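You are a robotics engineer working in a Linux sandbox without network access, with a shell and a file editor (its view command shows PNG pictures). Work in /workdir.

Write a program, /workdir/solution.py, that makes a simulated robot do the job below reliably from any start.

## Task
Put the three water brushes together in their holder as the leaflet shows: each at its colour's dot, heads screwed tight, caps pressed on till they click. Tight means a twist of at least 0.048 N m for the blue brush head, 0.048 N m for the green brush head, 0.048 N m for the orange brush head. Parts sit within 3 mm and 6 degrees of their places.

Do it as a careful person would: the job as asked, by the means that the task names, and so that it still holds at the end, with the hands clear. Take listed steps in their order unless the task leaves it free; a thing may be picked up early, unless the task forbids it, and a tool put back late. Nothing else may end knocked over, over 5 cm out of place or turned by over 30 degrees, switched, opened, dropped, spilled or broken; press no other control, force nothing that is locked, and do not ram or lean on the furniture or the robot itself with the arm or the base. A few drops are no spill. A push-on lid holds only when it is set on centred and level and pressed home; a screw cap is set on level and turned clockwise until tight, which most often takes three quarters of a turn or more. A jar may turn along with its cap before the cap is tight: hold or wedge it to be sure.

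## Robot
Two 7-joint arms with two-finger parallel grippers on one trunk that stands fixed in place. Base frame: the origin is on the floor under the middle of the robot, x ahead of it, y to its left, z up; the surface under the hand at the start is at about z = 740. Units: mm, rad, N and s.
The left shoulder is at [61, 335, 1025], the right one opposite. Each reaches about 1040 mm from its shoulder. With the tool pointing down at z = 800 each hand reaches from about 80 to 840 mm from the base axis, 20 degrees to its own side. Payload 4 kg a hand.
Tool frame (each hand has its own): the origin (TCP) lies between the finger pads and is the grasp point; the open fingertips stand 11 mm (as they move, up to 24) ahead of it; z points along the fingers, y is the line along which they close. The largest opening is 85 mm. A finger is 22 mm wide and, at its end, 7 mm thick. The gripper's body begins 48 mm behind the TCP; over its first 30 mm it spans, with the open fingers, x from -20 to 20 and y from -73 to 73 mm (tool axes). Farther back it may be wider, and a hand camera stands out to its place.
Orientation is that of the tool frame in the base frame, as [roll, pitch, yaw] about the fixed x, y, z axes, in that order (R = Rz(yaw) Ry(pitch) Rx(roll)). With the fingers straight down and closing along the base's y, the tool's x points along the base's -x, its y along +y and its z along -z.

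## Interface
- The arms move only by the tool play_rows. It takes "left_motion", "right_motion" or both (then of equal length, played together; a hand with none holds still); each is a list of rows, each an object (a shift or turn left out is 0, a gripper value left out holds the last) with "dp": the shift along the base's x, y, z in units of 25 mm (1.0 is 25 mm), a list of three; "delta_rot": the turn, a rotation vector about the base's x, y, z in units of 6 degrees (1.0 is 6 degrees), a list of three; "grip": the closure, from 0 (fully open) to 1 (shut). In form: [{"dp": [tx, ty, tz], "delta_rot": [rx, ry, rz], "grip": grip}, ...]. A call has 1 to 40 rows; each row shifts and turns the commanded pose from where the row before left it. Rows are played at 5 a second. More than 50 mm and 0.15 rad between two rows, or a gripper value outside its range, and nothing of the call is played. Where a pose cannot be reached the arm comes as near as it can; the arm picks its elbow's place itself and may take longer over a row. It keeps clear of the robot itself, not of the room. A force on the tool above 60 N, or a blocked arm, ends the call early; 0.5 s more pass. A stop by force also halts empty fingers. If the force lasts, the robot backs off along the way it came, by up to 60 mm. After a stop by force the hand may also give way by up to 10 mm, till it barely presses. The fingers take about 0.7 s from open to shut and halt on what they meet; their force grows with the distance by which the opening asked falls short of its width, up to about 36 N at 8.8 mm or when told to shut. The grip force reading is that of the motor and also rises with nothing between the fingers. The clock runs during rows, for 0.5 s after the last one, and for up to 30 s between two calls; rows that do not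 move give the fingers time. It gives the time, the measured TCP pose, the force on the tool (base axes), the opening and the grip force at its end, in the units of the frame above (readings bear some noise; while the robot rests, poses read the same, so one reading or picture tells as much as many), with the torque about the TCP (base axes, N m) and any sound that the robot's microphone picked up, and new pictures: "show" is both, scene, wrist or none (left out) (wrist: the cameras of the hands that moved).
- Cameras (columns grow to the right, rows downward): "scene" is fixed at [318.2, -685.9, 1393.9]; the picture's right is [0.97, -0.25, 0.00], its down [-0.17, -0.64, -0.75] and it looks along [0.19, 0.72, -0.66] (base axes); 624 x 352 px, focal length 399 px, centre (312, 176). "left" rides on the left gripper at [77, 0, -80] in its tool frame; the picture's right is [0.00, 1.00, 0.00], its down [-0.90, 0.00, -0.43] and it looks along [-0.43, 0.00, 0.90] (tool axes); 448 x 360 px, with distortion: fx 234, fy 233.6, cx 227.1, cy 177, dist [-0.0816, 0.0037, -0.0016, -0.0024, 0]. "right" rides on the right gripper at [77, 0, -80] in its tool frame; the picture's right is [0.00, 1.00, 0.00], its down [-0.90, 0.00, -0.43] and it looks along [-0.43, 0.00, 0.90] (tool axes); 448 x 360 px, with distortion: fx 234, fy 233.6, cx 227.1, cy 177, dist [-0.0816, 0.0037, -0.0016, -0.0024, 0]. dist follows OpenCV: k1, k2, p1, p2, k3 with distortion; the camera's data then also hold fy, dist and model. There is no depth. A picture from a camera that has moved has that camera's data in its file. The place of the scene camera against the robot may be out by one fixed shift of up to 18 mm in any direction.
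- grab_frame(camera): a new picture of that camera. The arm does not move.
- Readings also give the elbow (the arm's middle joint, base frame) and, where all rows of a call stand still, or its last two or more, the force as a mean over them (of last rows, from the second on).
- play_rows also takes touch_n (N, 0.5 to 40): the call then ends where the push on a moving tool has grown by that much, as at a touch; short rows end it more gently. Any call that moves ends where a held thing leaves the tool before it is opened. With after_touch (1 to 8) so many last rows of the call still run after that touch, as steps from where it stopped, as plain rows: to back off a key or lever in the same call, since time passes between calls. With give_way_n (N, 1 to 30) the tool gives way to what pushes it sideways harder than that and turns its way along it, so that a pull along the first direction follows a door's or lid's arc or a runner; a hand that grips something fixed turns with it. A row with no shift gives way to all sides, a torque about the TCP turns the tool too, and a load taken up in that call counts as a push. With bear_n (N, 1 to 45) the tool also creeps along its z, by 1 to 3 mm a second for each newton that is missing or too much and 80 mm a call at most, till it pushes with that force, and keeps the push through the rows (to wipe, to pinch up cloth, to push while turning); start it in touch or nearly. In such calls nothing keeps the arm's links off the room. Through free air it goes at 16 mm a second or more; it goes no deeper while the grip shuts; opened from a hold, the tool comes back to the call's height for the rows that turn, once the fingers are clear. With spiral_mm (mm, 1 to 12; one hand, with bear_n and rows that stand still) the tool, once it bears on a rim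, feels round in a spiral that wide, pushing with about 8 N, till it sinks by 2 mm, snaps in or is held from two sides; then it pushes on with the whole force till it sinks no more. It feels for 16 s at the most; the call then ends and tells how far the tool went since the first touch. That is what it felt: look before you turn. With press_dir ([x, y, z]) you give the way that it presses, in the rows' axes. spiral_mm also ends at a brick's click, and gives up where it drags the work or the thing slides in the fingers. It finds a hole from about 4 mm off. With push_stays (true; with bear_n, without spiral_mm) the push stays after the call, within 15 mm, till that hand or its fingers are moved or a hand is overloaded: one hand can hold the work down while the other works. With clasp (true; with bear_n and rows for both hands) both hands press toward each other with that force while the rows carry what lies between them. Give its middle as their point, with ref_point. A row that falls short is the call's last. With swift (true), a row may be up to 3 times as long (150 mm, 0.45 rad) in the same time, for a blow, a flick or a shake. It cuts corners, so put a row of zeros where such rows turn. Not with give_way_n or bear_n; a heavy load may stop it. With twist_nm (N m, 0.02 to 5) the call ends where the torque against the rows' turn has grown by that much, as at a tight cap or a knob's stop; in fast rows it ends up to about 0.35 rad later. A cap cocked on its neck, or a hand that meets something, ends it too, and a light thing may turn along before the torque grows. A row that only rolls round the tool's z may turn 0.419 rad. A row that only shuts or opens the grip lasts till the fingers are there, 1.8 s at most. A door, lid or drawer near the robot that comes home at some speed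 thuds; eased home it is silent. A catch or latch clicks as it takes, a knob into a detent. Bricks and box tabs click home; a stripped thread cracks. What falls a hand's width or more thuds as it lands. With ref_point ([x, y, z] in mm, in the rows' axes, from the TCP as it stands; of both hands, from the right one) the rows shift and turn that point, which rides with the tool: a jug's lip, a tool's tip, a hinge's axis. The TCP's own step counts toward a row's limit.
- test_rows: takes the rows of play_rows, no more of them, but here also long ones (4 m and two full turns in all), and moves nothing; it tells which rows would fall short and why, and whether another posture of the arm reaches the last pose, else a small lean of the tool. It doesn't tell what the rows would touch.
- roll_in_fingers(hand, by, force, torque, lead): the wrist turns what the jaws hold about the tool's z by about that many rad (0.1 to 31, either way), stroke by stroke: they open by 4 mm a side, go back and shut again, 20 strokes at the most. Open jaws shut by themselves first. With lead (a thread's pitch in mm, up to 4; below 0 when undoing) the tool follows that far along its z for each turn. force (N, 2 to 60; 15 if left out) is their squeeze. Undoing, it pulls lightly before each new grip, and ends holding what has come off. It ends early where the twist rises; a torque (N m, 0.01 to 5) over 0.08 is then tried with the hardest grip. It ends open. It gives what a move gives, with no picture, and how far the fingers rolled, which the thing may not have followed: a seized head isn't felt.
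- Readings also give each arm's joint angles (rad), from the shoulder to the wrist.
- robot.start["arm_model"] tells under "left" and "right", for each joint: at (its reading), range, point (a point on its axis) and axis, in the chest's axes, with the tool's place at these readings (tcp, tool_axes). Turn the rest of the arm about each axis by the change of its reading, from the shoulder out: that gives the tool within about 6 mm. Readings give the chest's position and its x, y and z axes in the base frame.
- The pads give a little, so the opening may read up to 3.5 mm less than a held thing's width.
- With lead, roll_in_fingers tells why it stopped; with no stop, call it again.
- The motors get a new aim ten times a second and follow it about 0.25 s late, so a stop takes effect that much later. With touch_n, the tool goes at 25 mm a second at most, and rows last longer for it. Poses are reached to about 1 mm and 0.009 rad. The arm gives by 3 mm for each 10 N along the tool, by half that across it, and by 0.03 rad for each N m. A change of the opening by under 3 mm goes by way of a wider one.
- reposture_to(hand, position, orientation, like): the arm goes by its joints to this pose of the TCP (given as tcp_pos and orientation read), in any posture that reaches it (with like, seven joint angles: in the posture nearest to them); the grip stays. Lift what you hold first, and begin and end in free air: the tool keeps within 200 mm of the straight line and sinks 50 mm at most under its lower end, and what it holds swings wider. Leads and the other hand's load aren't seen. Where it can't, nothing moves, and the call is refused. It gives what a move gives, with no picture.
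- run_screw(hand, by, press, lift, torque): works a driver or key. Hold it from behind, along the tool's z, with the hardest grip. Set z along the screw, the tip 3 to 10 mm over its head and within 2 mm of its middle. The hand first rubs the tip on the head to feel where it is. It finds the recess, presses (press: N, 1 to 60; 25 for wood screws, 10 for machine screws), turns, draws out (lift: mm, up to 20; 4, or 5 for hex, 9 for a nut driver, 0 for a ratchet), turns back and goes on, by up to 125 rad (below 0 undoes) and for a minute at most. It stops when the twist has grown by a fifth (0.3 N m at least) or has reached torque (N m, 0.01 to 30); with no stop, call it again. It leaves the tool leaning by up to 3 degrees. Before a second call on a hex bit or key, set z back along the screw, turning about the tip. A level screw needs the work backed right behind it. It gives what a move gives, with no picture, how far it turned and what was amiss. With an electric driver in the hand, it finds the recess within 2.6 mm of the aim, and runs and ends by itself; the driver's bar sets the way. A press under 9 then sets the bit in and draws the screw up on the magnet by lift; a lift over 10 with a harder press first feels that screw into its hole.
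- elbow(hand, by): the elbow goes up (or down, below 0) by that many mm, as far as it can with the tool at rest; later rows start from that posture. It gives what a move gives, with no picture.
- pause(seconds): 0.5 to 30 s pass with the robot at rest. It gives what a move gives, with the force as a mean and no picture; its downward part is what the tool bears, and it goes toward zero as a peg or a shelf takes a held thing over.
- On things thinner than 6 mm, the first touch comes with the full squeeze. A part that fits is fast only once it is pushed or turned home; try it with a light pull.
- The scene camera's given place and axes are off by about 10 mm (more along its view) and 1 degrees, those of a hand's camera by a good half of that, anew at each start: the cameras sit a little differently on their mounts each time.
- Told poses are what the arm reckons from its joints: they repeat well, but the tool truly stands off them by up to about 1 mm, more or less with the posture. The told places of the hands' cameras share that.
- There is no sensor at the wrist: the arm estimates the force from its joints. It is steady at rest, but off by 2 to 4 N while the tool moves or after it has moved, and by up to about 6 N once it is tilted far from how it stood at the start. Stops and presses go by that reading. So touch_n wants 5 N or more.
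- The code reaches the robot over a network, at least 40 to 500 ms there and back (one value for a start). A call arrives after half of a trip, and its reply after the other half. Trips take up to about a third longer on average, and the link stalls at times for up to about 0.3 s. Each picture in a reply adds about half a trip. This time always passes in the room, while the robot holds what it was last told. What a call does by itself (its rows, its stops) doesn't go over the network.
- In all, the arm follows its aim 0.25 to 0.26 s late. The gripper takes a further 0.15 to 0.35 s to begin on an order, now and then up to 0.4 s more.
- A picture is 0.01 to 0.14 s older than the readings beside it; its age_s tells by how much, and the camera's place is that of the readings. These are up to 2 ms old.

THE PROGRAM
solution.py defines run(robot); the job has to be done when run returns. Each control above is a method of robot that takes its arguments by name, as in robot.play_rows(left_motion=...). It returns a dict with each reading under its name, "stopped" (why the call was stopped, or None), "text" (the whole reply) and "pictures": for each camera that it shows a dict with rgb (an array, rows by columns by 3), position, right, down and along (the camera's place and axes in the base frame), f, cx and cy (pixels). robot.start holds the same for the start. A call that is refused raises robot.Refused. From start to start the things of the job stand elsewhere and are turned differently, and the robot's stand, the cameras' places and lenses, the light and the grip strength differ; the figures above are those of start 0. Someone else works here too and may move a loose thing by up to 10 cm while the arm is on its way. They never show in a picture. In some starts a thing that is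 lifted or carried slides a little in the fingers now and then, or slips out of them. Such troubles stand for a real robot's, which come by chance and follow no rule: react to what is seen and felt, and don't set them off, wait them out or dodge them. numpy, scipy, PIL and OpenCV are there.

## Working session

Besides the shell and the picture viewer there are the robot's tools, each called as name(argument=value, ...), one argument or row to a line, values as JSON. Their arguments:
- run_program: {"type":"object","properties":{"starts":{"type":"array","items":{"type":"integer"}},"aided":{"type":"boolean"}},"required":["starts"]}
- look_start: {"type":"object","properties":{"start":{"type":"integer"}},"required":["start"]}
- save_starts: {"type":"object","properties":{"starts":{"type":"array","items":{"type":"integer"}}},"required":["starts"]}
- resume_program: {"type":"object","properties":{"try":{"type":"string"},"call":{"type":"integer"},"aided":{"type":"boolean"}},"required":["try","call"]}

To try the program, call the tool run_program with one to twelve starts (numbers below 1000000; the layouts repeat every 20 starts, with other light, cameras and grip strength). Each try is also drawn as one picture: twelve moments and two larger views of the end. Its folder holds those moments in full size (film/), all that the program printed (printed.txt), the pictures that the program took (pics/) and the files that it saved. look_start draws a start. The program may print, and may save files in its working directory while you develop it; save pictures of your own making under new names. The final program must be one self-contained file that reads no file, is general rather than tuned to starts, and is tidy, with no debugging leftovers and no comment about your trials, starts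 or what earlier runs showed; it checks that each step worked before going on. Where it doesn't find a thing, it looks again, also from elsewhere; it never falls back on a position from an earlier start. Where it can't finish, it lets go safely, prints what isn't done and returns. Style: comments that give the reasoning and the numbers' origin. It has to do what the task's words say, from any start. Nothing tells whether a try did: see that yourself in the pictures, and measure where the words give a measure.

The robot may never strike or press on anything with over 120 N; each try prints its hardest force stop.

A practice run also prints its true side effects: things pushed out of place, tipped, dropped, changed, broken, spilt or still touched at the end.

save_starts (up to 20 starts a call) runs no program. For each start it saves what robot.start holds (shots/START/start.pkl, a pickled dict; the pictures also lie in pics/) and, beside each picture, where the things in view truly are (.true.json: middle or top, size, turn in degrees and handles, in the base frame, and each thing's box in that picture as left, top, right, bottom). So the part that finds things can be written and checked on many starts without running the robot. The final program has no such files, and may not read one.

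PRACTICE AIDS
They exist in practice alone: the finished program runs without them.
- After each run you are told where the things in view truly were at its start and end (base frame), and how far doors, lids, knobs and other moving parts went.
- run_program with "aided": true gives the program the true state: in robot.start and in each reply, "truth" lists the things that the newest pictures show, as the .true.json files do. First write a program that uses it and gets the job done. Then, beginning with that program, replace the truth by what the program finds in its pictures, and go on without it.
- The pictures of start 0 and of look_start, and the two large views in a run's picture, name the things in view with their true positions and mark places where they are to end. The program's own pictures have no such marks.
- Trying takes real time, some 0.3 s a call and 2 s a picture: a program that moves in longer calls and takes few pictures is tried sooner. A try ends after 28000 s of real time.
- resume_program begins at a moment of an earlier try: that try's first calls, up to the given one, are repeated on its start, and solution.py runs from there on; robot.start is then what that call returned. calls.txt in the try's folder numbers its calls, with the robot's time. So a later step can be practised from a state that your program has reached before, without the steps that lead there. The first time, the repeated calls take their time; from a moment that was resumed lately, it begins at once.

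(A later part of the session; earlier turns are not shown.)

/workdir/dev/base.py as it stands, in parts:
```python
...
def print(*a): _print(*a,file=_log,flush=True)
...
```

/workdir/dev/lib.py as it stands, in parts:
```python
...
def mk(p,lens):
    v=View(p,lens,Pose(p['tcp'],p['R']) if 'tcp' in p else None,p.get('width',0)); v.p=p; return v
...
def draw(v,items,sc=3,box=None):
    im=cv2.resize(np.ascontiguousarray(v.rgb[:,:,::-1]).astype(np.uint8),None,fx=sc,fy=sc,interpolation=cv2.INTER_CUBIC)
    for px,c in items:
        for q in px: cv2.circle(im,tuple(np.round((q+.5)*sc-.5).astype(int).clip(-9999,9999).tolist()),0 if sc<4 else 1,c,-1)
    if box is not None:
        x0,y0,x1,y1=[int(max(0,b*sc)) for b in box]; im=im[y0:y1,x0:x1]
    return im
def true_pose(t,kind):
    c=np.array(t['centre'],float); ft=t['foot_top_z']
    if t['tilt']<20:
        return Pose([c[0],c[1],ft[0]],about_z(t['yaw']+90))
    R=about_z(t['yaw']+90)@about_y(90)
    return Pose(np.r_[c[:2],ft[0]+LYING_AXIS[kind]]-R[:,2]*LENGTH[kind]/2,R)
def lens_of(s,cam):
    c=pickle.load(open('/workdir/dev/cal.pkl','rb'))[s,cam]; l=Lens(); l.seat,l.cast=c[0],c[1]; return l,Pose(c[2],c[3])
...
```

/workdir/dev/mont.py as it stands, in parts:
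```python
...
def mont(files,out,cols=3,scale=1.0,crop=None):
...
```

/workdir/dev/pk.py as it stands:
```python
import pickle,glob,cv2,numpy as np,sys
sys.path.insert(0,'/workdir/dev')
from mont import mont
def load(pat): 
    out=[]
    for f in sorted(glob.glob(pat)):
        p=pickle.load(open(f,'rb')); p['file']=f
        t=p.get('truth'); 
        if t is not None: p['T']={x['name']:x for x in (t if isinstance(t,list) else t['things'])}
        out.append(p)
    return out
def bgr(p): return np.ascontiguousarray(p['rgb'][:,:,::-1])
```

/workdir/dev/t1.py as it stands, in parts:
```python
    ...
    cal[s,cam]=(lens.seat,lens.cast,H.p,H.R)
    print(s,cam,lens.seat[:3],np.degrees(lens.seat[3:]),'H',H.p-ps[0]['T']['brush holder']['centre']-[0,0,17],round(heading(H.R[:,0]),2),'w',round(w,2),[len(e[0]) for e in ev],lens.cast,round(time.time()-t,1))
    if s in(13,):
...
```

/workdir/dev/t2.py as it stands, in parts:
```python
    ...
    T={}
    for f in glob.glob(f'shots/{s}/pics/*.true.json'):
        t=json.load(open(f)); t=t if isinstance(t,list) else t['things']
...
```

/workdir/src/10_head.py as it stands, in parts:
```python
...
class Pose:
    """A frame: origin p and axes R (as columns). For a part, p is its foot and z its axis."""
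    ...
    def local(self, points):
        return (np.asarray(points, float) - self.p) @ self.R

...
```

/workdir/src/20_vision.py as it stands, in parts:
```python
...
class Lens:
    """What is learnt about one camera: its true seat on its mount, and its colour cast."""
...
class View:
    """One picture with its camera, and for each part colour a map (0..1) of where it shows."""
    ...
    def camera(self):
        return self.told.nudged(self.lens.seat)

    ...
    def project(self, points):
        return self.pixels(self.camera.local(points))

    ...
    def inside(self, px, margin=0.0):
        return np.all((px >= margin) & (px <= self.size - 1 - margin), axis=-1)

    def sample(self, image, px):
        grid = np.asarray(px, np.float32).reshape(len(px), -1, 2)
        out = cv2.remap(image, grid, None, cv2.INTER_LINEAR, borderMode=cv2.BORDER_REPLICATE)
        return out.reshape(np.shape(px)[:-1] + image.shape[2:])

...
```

View /tmp/a.png

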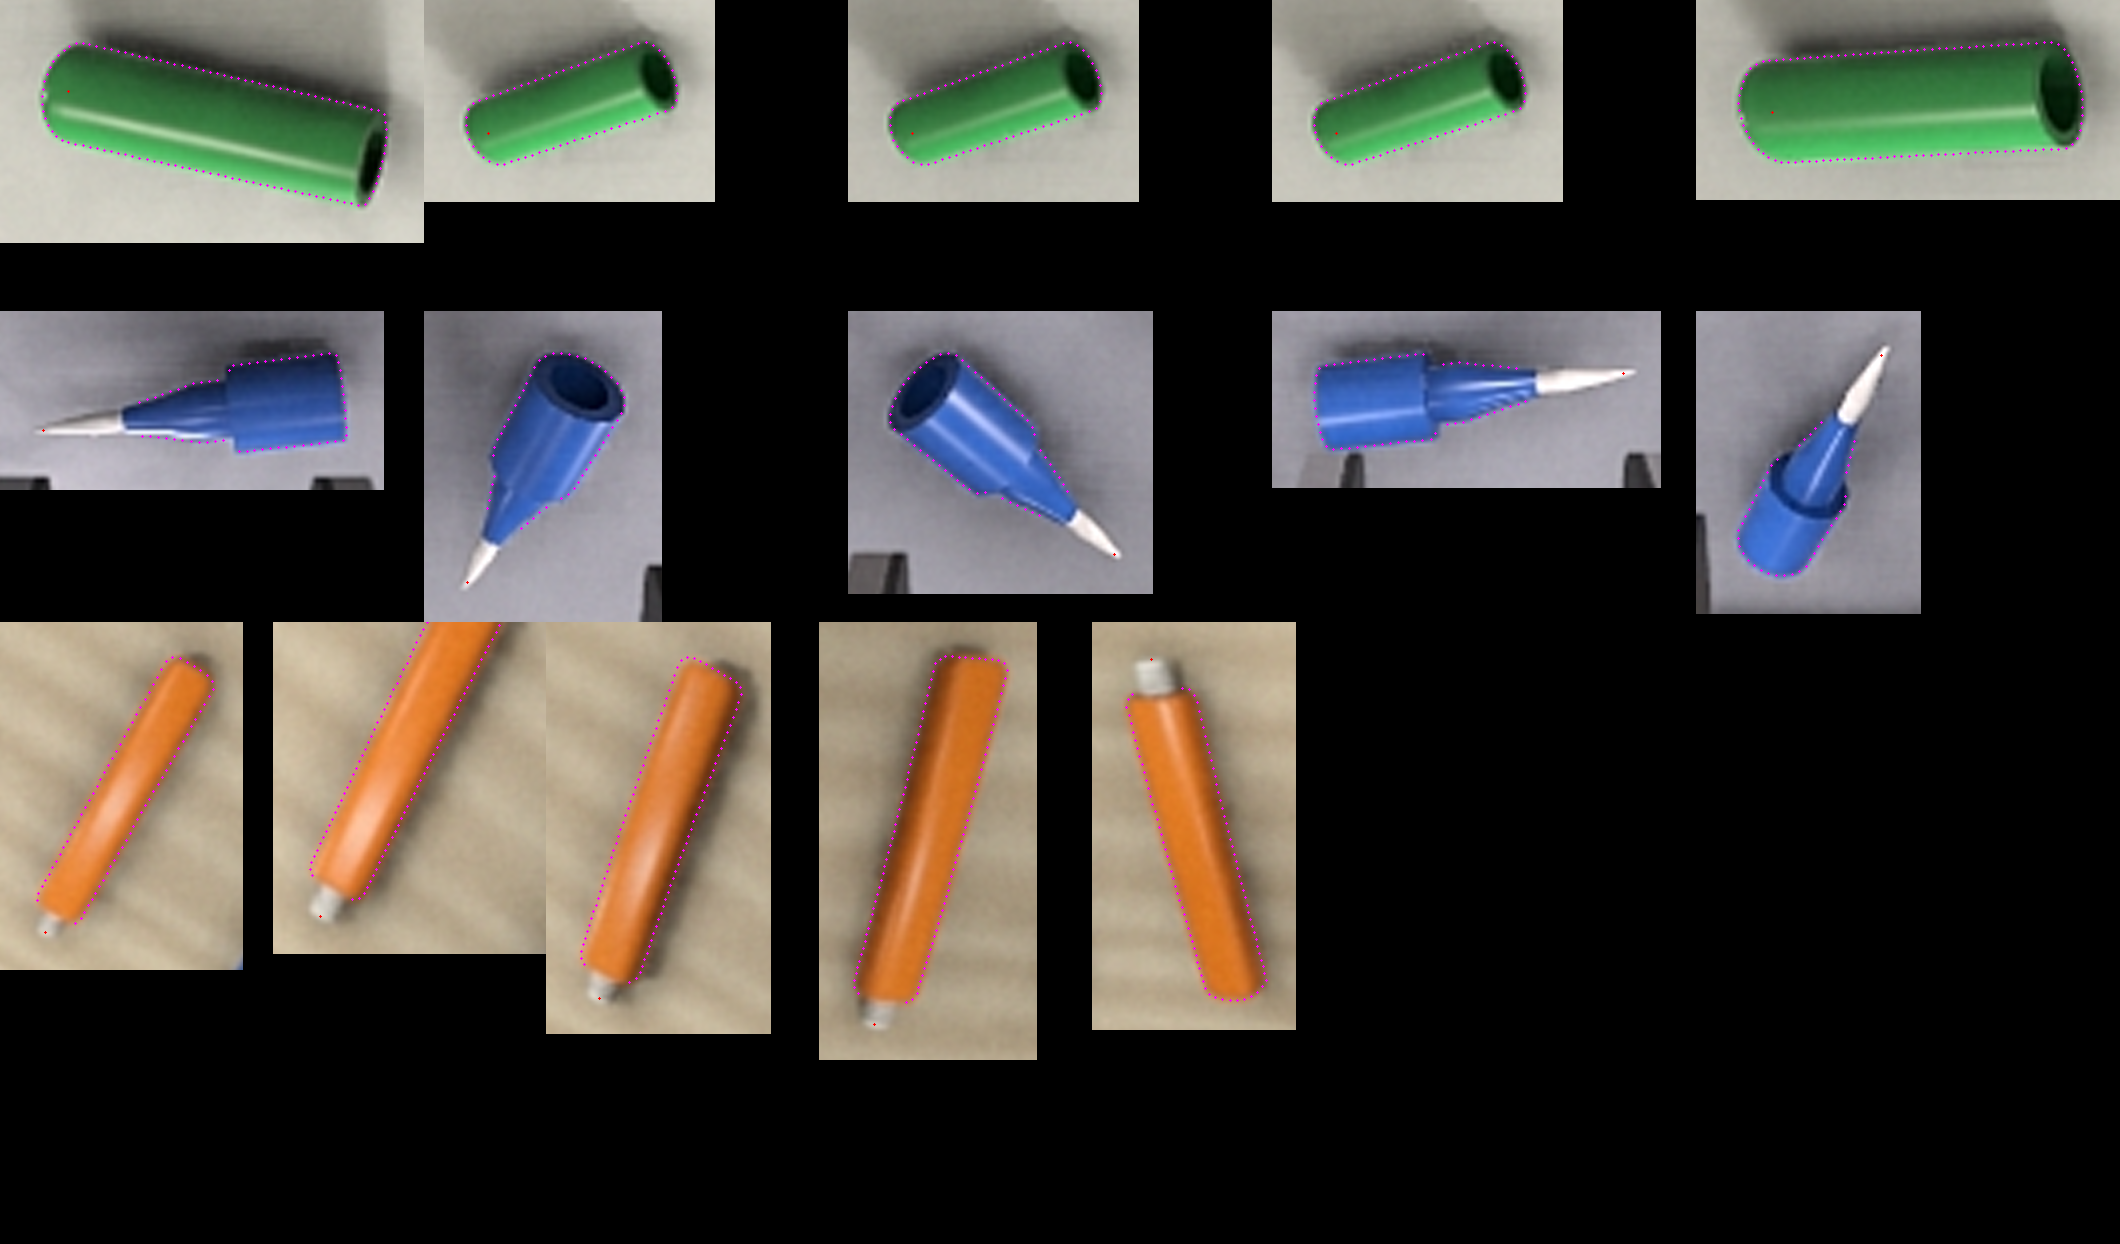

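View /tmp/c.png

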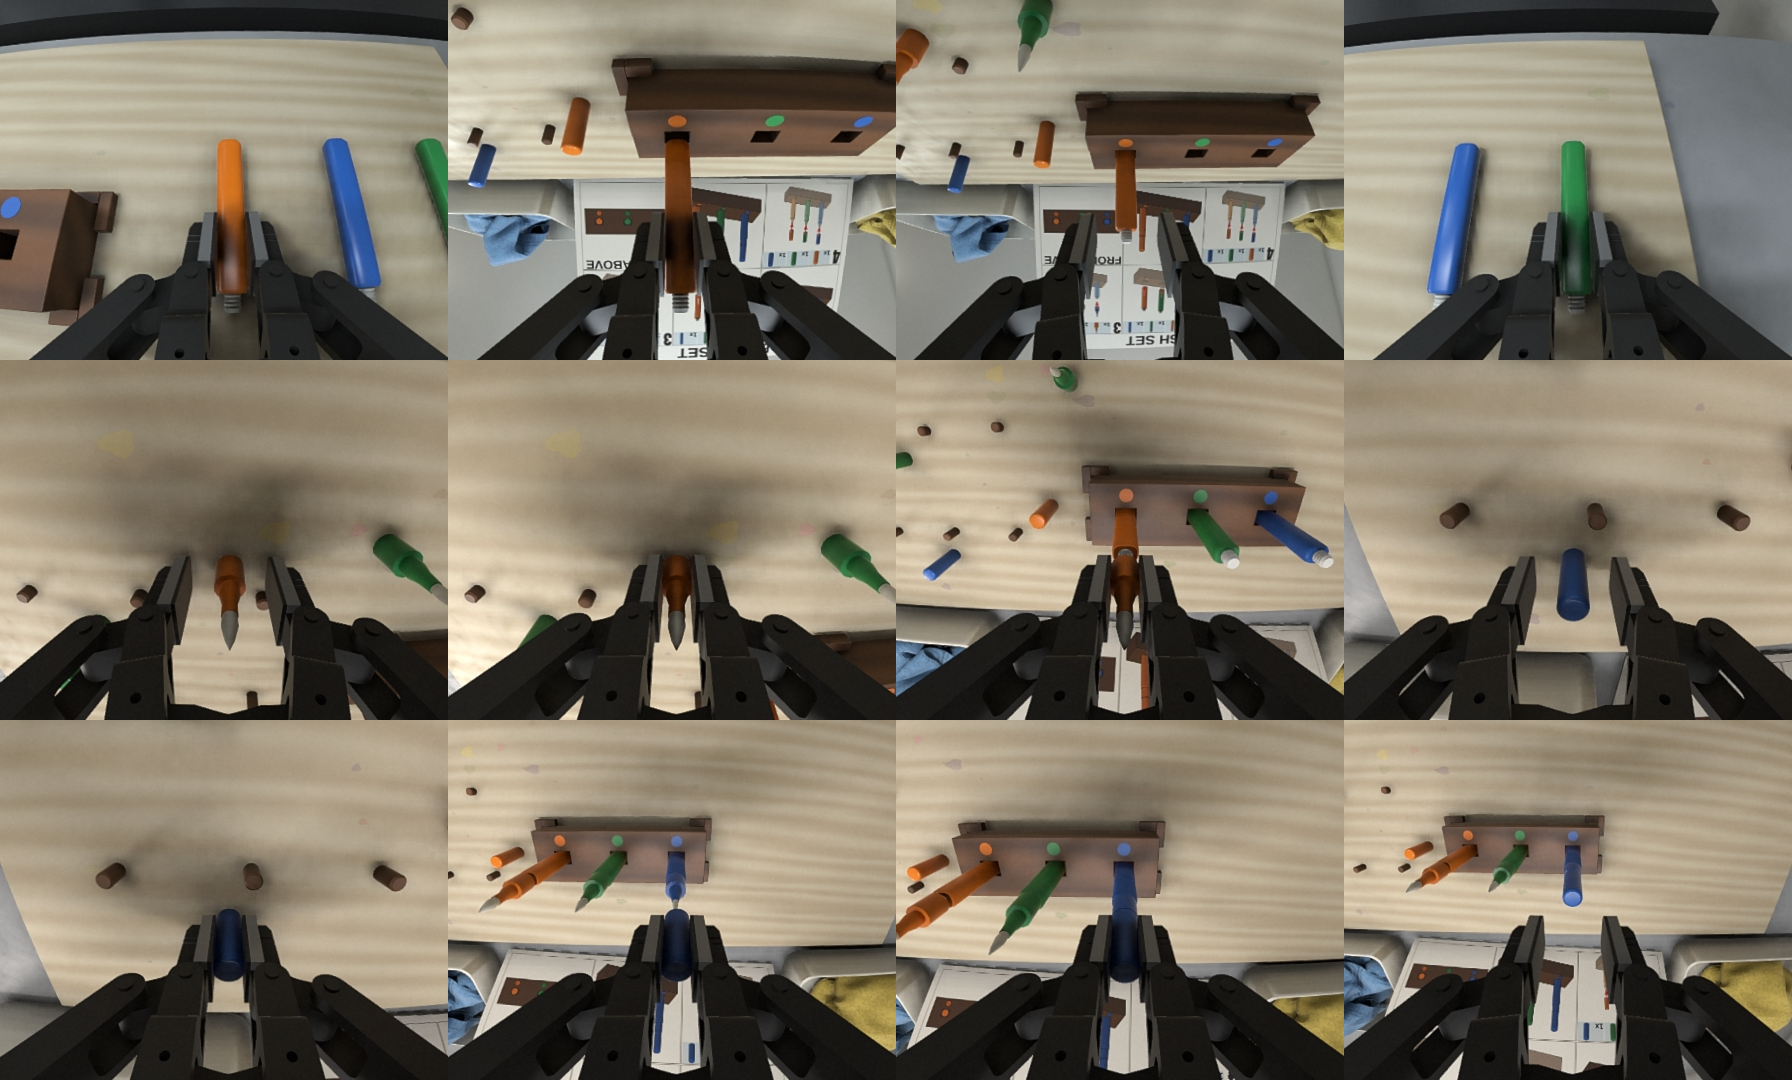

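```bash
cd /workdir && sed -i 's/return Pose(np.r_\[c\[:2\],ft\[0\]+LYING_AXIS\[kind\]\]/return Pose(np.r_[c[:2],(ft[0]+ft[1])\/2]/' dev/lib.py && cat > /tmp/q.py <<'E'
exec(open('/workdir/dev/lib.py').read())
ims=[]
for s in (5,13,15,10):
    acc=[]
    xs=np.arange(-220,200,1.0); ys=np.arange(-420,420,1.0)
    G=np.stack(np.meshgrid(ys,xs),-1)[...,::-1]
    for cam in('left','right'):
      lens,H=lens_of(s,cam)
      P=H.at(np.dstack([G,np.full(G.shape[:2],-34.)]))
      for p in load(f'runs/008_start{s}/p*.pkl'):
        if p['cam']!=cam or p['name'] in('held','back'): continue
        v=mk(p,lens); px=v.project(P); ok=v.inside(px)&(px[...,1]<190)&(v.camera.local(P)[...,2]>30)
        im=v.sample(v.rgb,px); im[~ok]=np.nan; acc.append(im)
    m=np.nan_to_num(np.nanmedian(acc,0)).astype(np.uint8)
    g=np.log(m.mean(2)+4); d=(g<cv2.medianBlur((g*40).astype(np.uint8),31)/40-.45)&(m[...,0]>m[...,2])
    n,l,st,c=cv2.connectedComponentsWithStats(d.astype(np.uint8))
    print(s,[(round(c[i,1]-220,1),round(c[i,0]-420,1),int(st[i,4])) for i in range(1,n) if 25<st[i,4]<130 and abs(c[i,0]-420)<375 and 35<c[i,1]<355])
    m=np.ascontiguousarray(m[...,::-1]); cv2.rectangle(m,(40,30),(800,360),(0,0,255),1); cv2.rectangle(m,(420-97,220-35),(420+97,220+35),(0,255,0),1)
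    ims.append(m)
mont(ims[:2],'/tmp/a.png',2,1)
f=sorted(glob.glob('runs/005_start18/film/*')); print(f[:3],cv2.imread(f[0]).shape)
mont([cv2.imread(x) for x in f[3:9]],'/tmp/b.png',3,1)
E
python3 /tmp/q.py 2>&1 | grep -v -i "warn\|nanmed"| sed 's/np.float64//g'
```

```text
5 [((-110.0), (-258.3), 115), ((-69.4), (-310.5), 55), ((-69.6), (-240.2), 55), ((-69.6), (-170.2), 55), ((-55.1), (-134.2), 79), ((-33.6), (-95.1), 73), ((-34.0), (96.7), 57), ((-28.2), (83.0), 55), ((31.4), (-311.8), 88), ((31.2), (-241.3), 73), ((30.5), (-170.7), 73), ((34.1), (-96.8), 28)]
13 [((-145.6), (-192.3), 126), ((-69.1), (-310.5), 73), ((-69.0), (-239.4), 60), ((-69.5), (-170.1), 62), ((-33.7), (-95.1), 54), ((-33.1), (96.0), 67), ((-19.5), (166.6), 89), ((31.2), (-241.2), 69), ((32.1), (-171.7), 100), ((32.3), (-310.6), 68), ((69.1), (102.9), 59)]
15 [((-103.7), (-272.5), 66), ((-68.8), (-240.2), 59), ((-69.3), (-170.9), 65), ((-68.6), (-310.8), 63), ((-33.4), (-95.2), 63), ((-33.0), (96.0), 68), ((30.5), (-310.4), 71), ((30.6), (-240.4), 60), ((31.3), (-170.7), 78), ((68.1), (102.1), 84), ((88.9), (-126.2), 110), ((112.5), (-324.0), 122)]
10 [((-157.2), (-148.9), 94), ((-68.8), (-311.1), 75), ((-69.4), (-240.3), 62), ((-69.6), (-169.9), 60), ((-33.5), (-94.7), 51), ((-33.9), (96.6), 43), ((31.9), (-313.5), 114), ((32.1), (-172.3), 104)]
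['runs/005_start18/film/00_0s.png', 'runs/005_start18/film/01_27s.png', 'runs/005_start18/film/02_50s.png'] (400, 640, 3)
```

View /tmp/a.png

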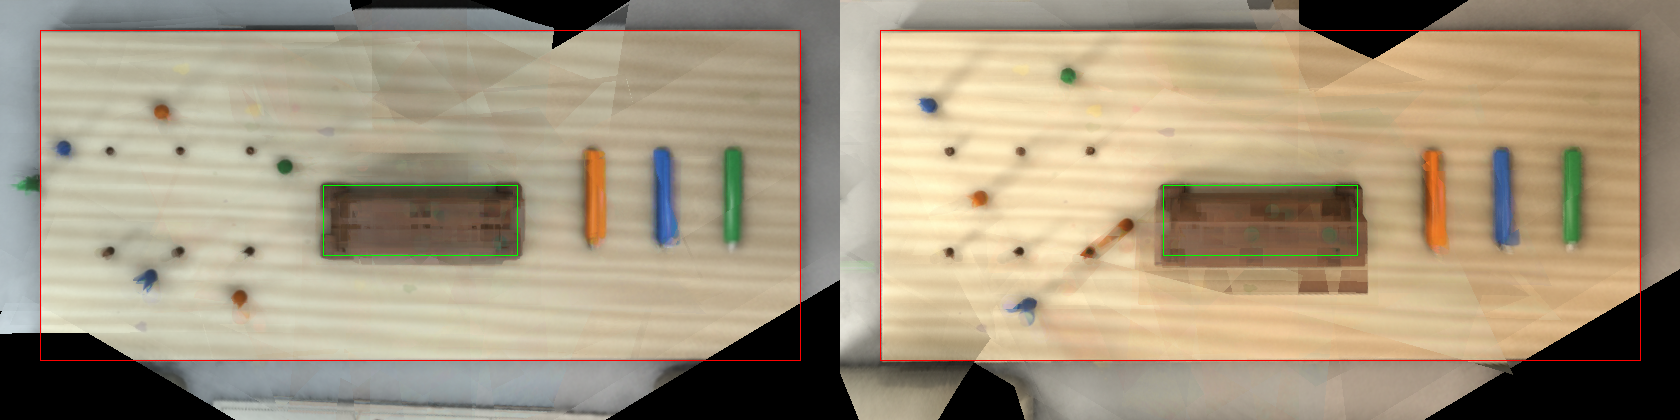

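View /tmp/b.png

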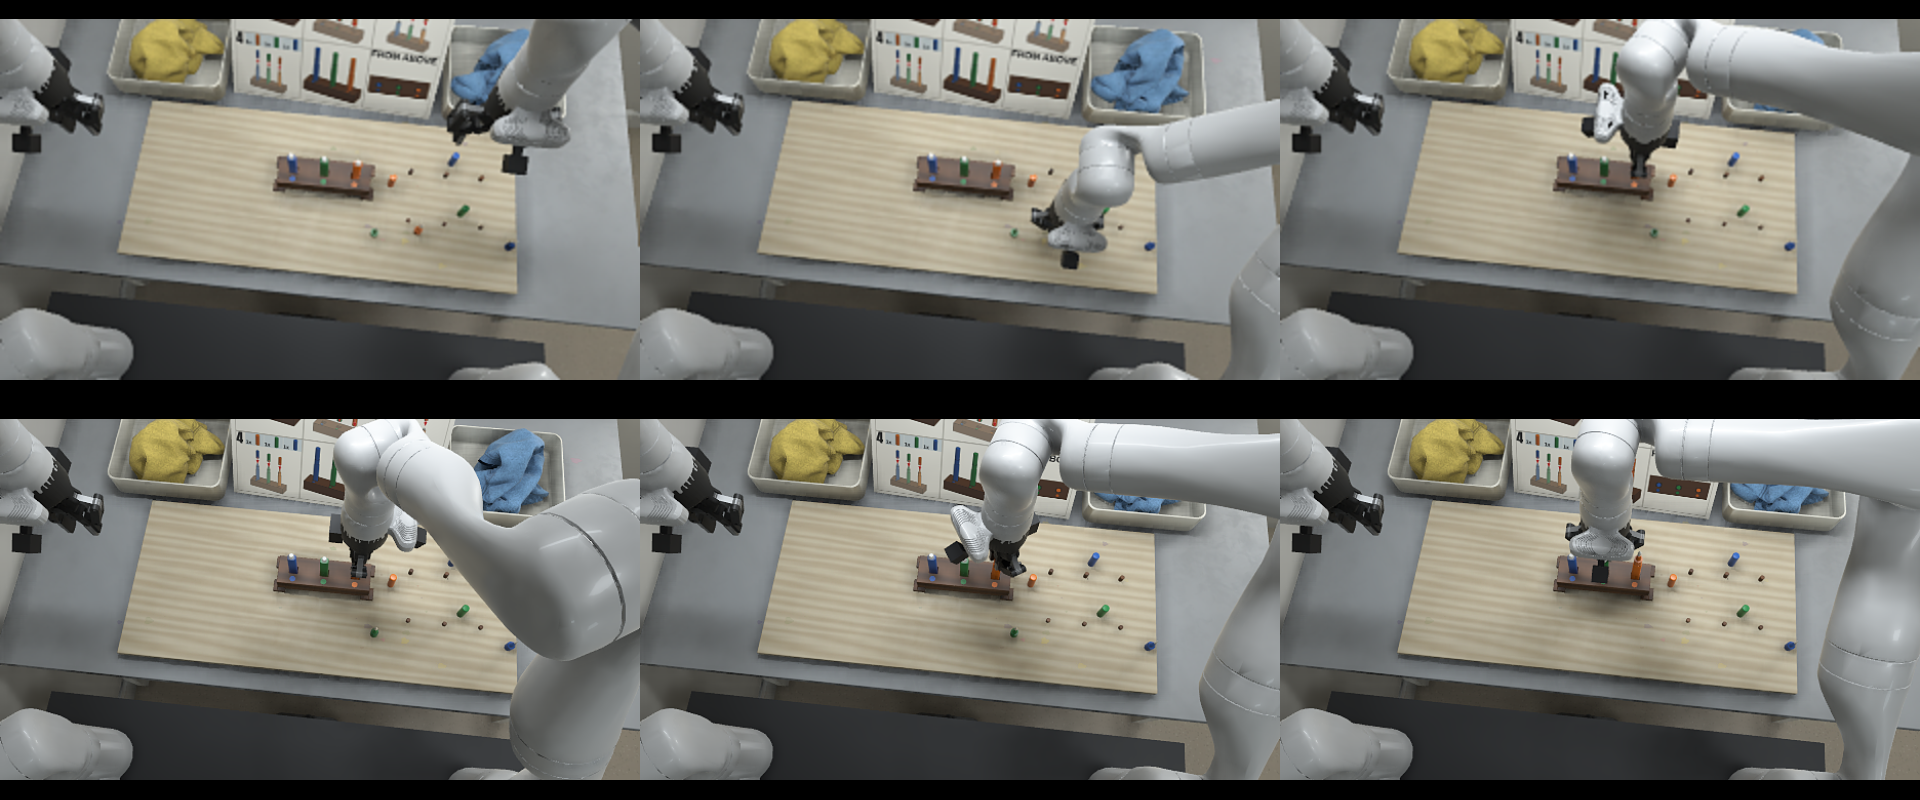

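```bash
cd /workdir && cat > /tmp/q.py <<'E'
exec(open('/workdir/dev/lib.py').read())
def boxes(w):
    tip=24-(w-12)**2/410; h=w/2
    B=[]
    for s in(-1,1):
        for x,y,z0,z1 in((11,8,tip-16,tip),(14,17,-14,tip-16),(20,28,-32,-14),(20,min(41,73-h),-48,-32)):
            B.append(((-x,min(s*h,s*(h+y)),z0),(x,max(s*h,s*(h+y)),z1)))
    B+=[((-20,-73,-78),(20,73,-48)),((-45,-45,-350),(45,45,-78)),((60,-22,-125),(112,22,-72)),((-75,-22,-125),(-40,22,-85)),((30,-47,-175),(75,47,-135))]
    return np.array(B,float)
ims=[]
for s in (0,9,12,16,3,7):
    st=pickle.load(open(f'shots/{s}/start.pkl','rb'))
    v=View(st['pictures']['scene'],Lens())
    for h in('right',):
        T=Pose(st[h+'_tcp_pos'],Rotation.from_euler('xyz',st[h+'_orientation']).as_matrix())
        pts=[]
        for lo,hi in boxes(85)[8:]:
            for a in itertools.product((0,1),repeat=2):
                for i in range(3):
                    j,k=[x for x in range(3) if x!=i]
                    q=np.zeros((14,3)); q[:,i]=np.linspace(lo[i],hi[i],14); q[:,j]=(lo,hi)[a[0]][j]; q[:,k]=(lo,hi)[a[1]][k]; pts.append(q)
        px=v.project(T.at(np.vstack(pts))); c=v.project(T.at([[0,0,-80]]))[0]
        if v.inside(c,5): ims.append(draw(v,[(px,(0,0,255))],3,np.r_[c-110,c+110]))
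mont(ims,'/tmp/a.png',3,1)
E
python3 /tmp/q.py
```

```text
(no output)
```

View /tmp/a.png

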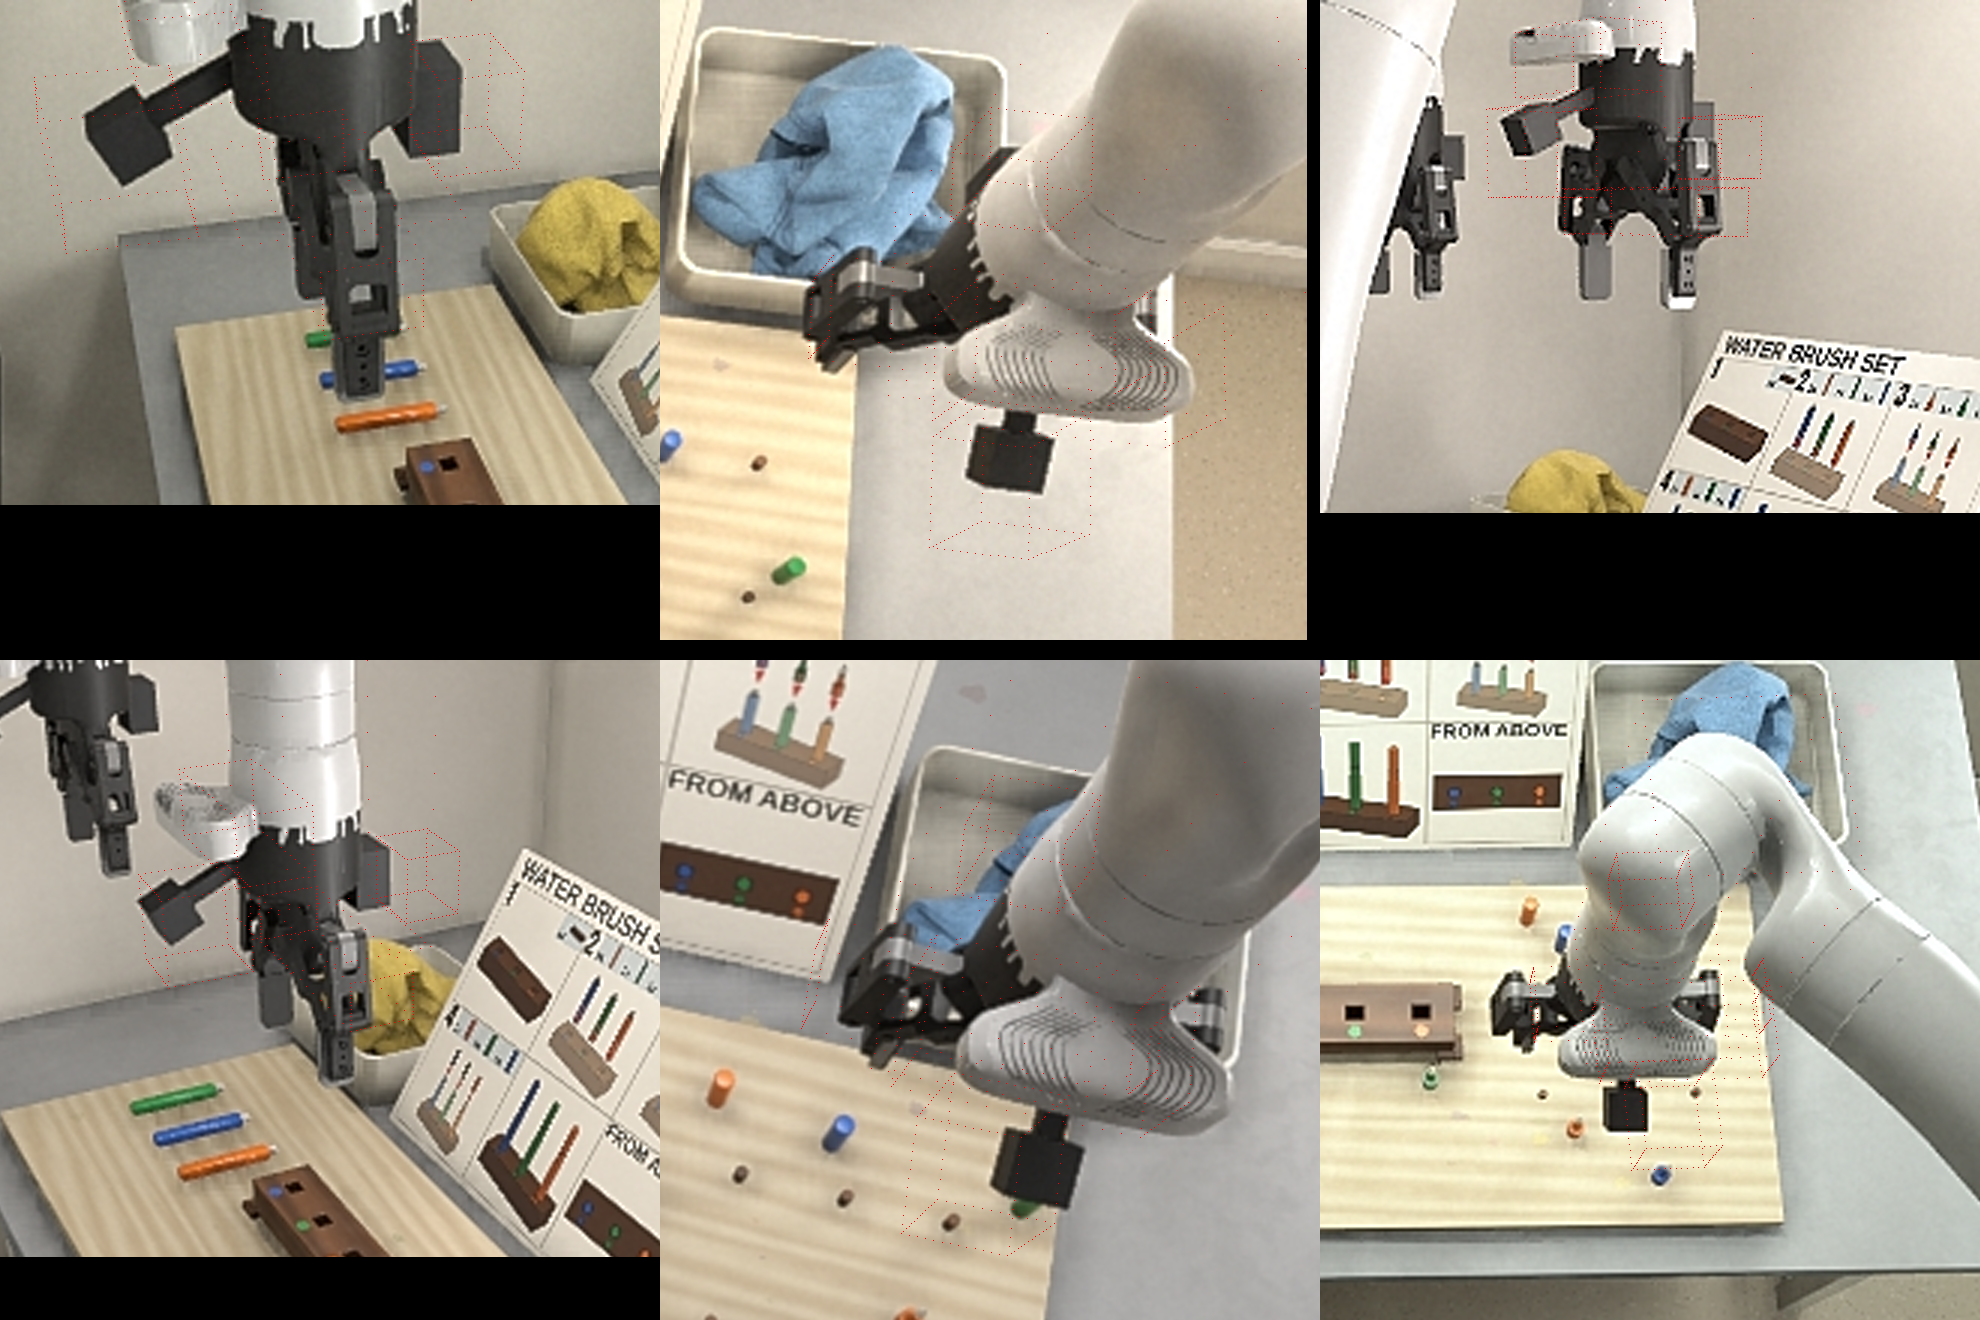

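```bash
cd /workdir && cat > /tmp/q.py <<'E'
exec(open('/workdir/dev/lib.py').read())
import json
ims=[]
for s in (0,12,16,2,8,15):
    st=pickle.load(open(f'shots/{s}/start.pkl','rb'))
    v=View(st['pictures']['scene'],Lens())
    T={}
    for f in glob.glob(f'shots/{s}/pics/*.true.json'):
        t=json.load(open(f)); t=t if isinstance(t,list) else t['things']
        for x in t: T[x['name']]=x
    H=np.array(T['brush holder']['centre'])*[1,1,0]
    im=bgr(st['pictures']['scene']).copy()
    for y in(-700,-600,-500,500,600,700):
        px=v.project(H+[[-250,y,740],[400,y,740]]).astype(int); cv2.line(im,tuple(px[0].tolist()),tuple(px[1].tolist()),(0,0,255),1)
    for x in(-250,400):
        px=v.project(H+[[x,-700,740],[x,700,740]]).astype(int); cv2.line(im,tuple(px[0].tolist()),tuple(px[1].tolist()),(255,0,0),1)
    cv2.putText(im,str(s),(5,20),0,.6,(0,0,255)); ims.append(im)
mont(ims,'/tmp/a.png',3,1)
E
python3 /tmp/q.py
```

```text
(no output)
```

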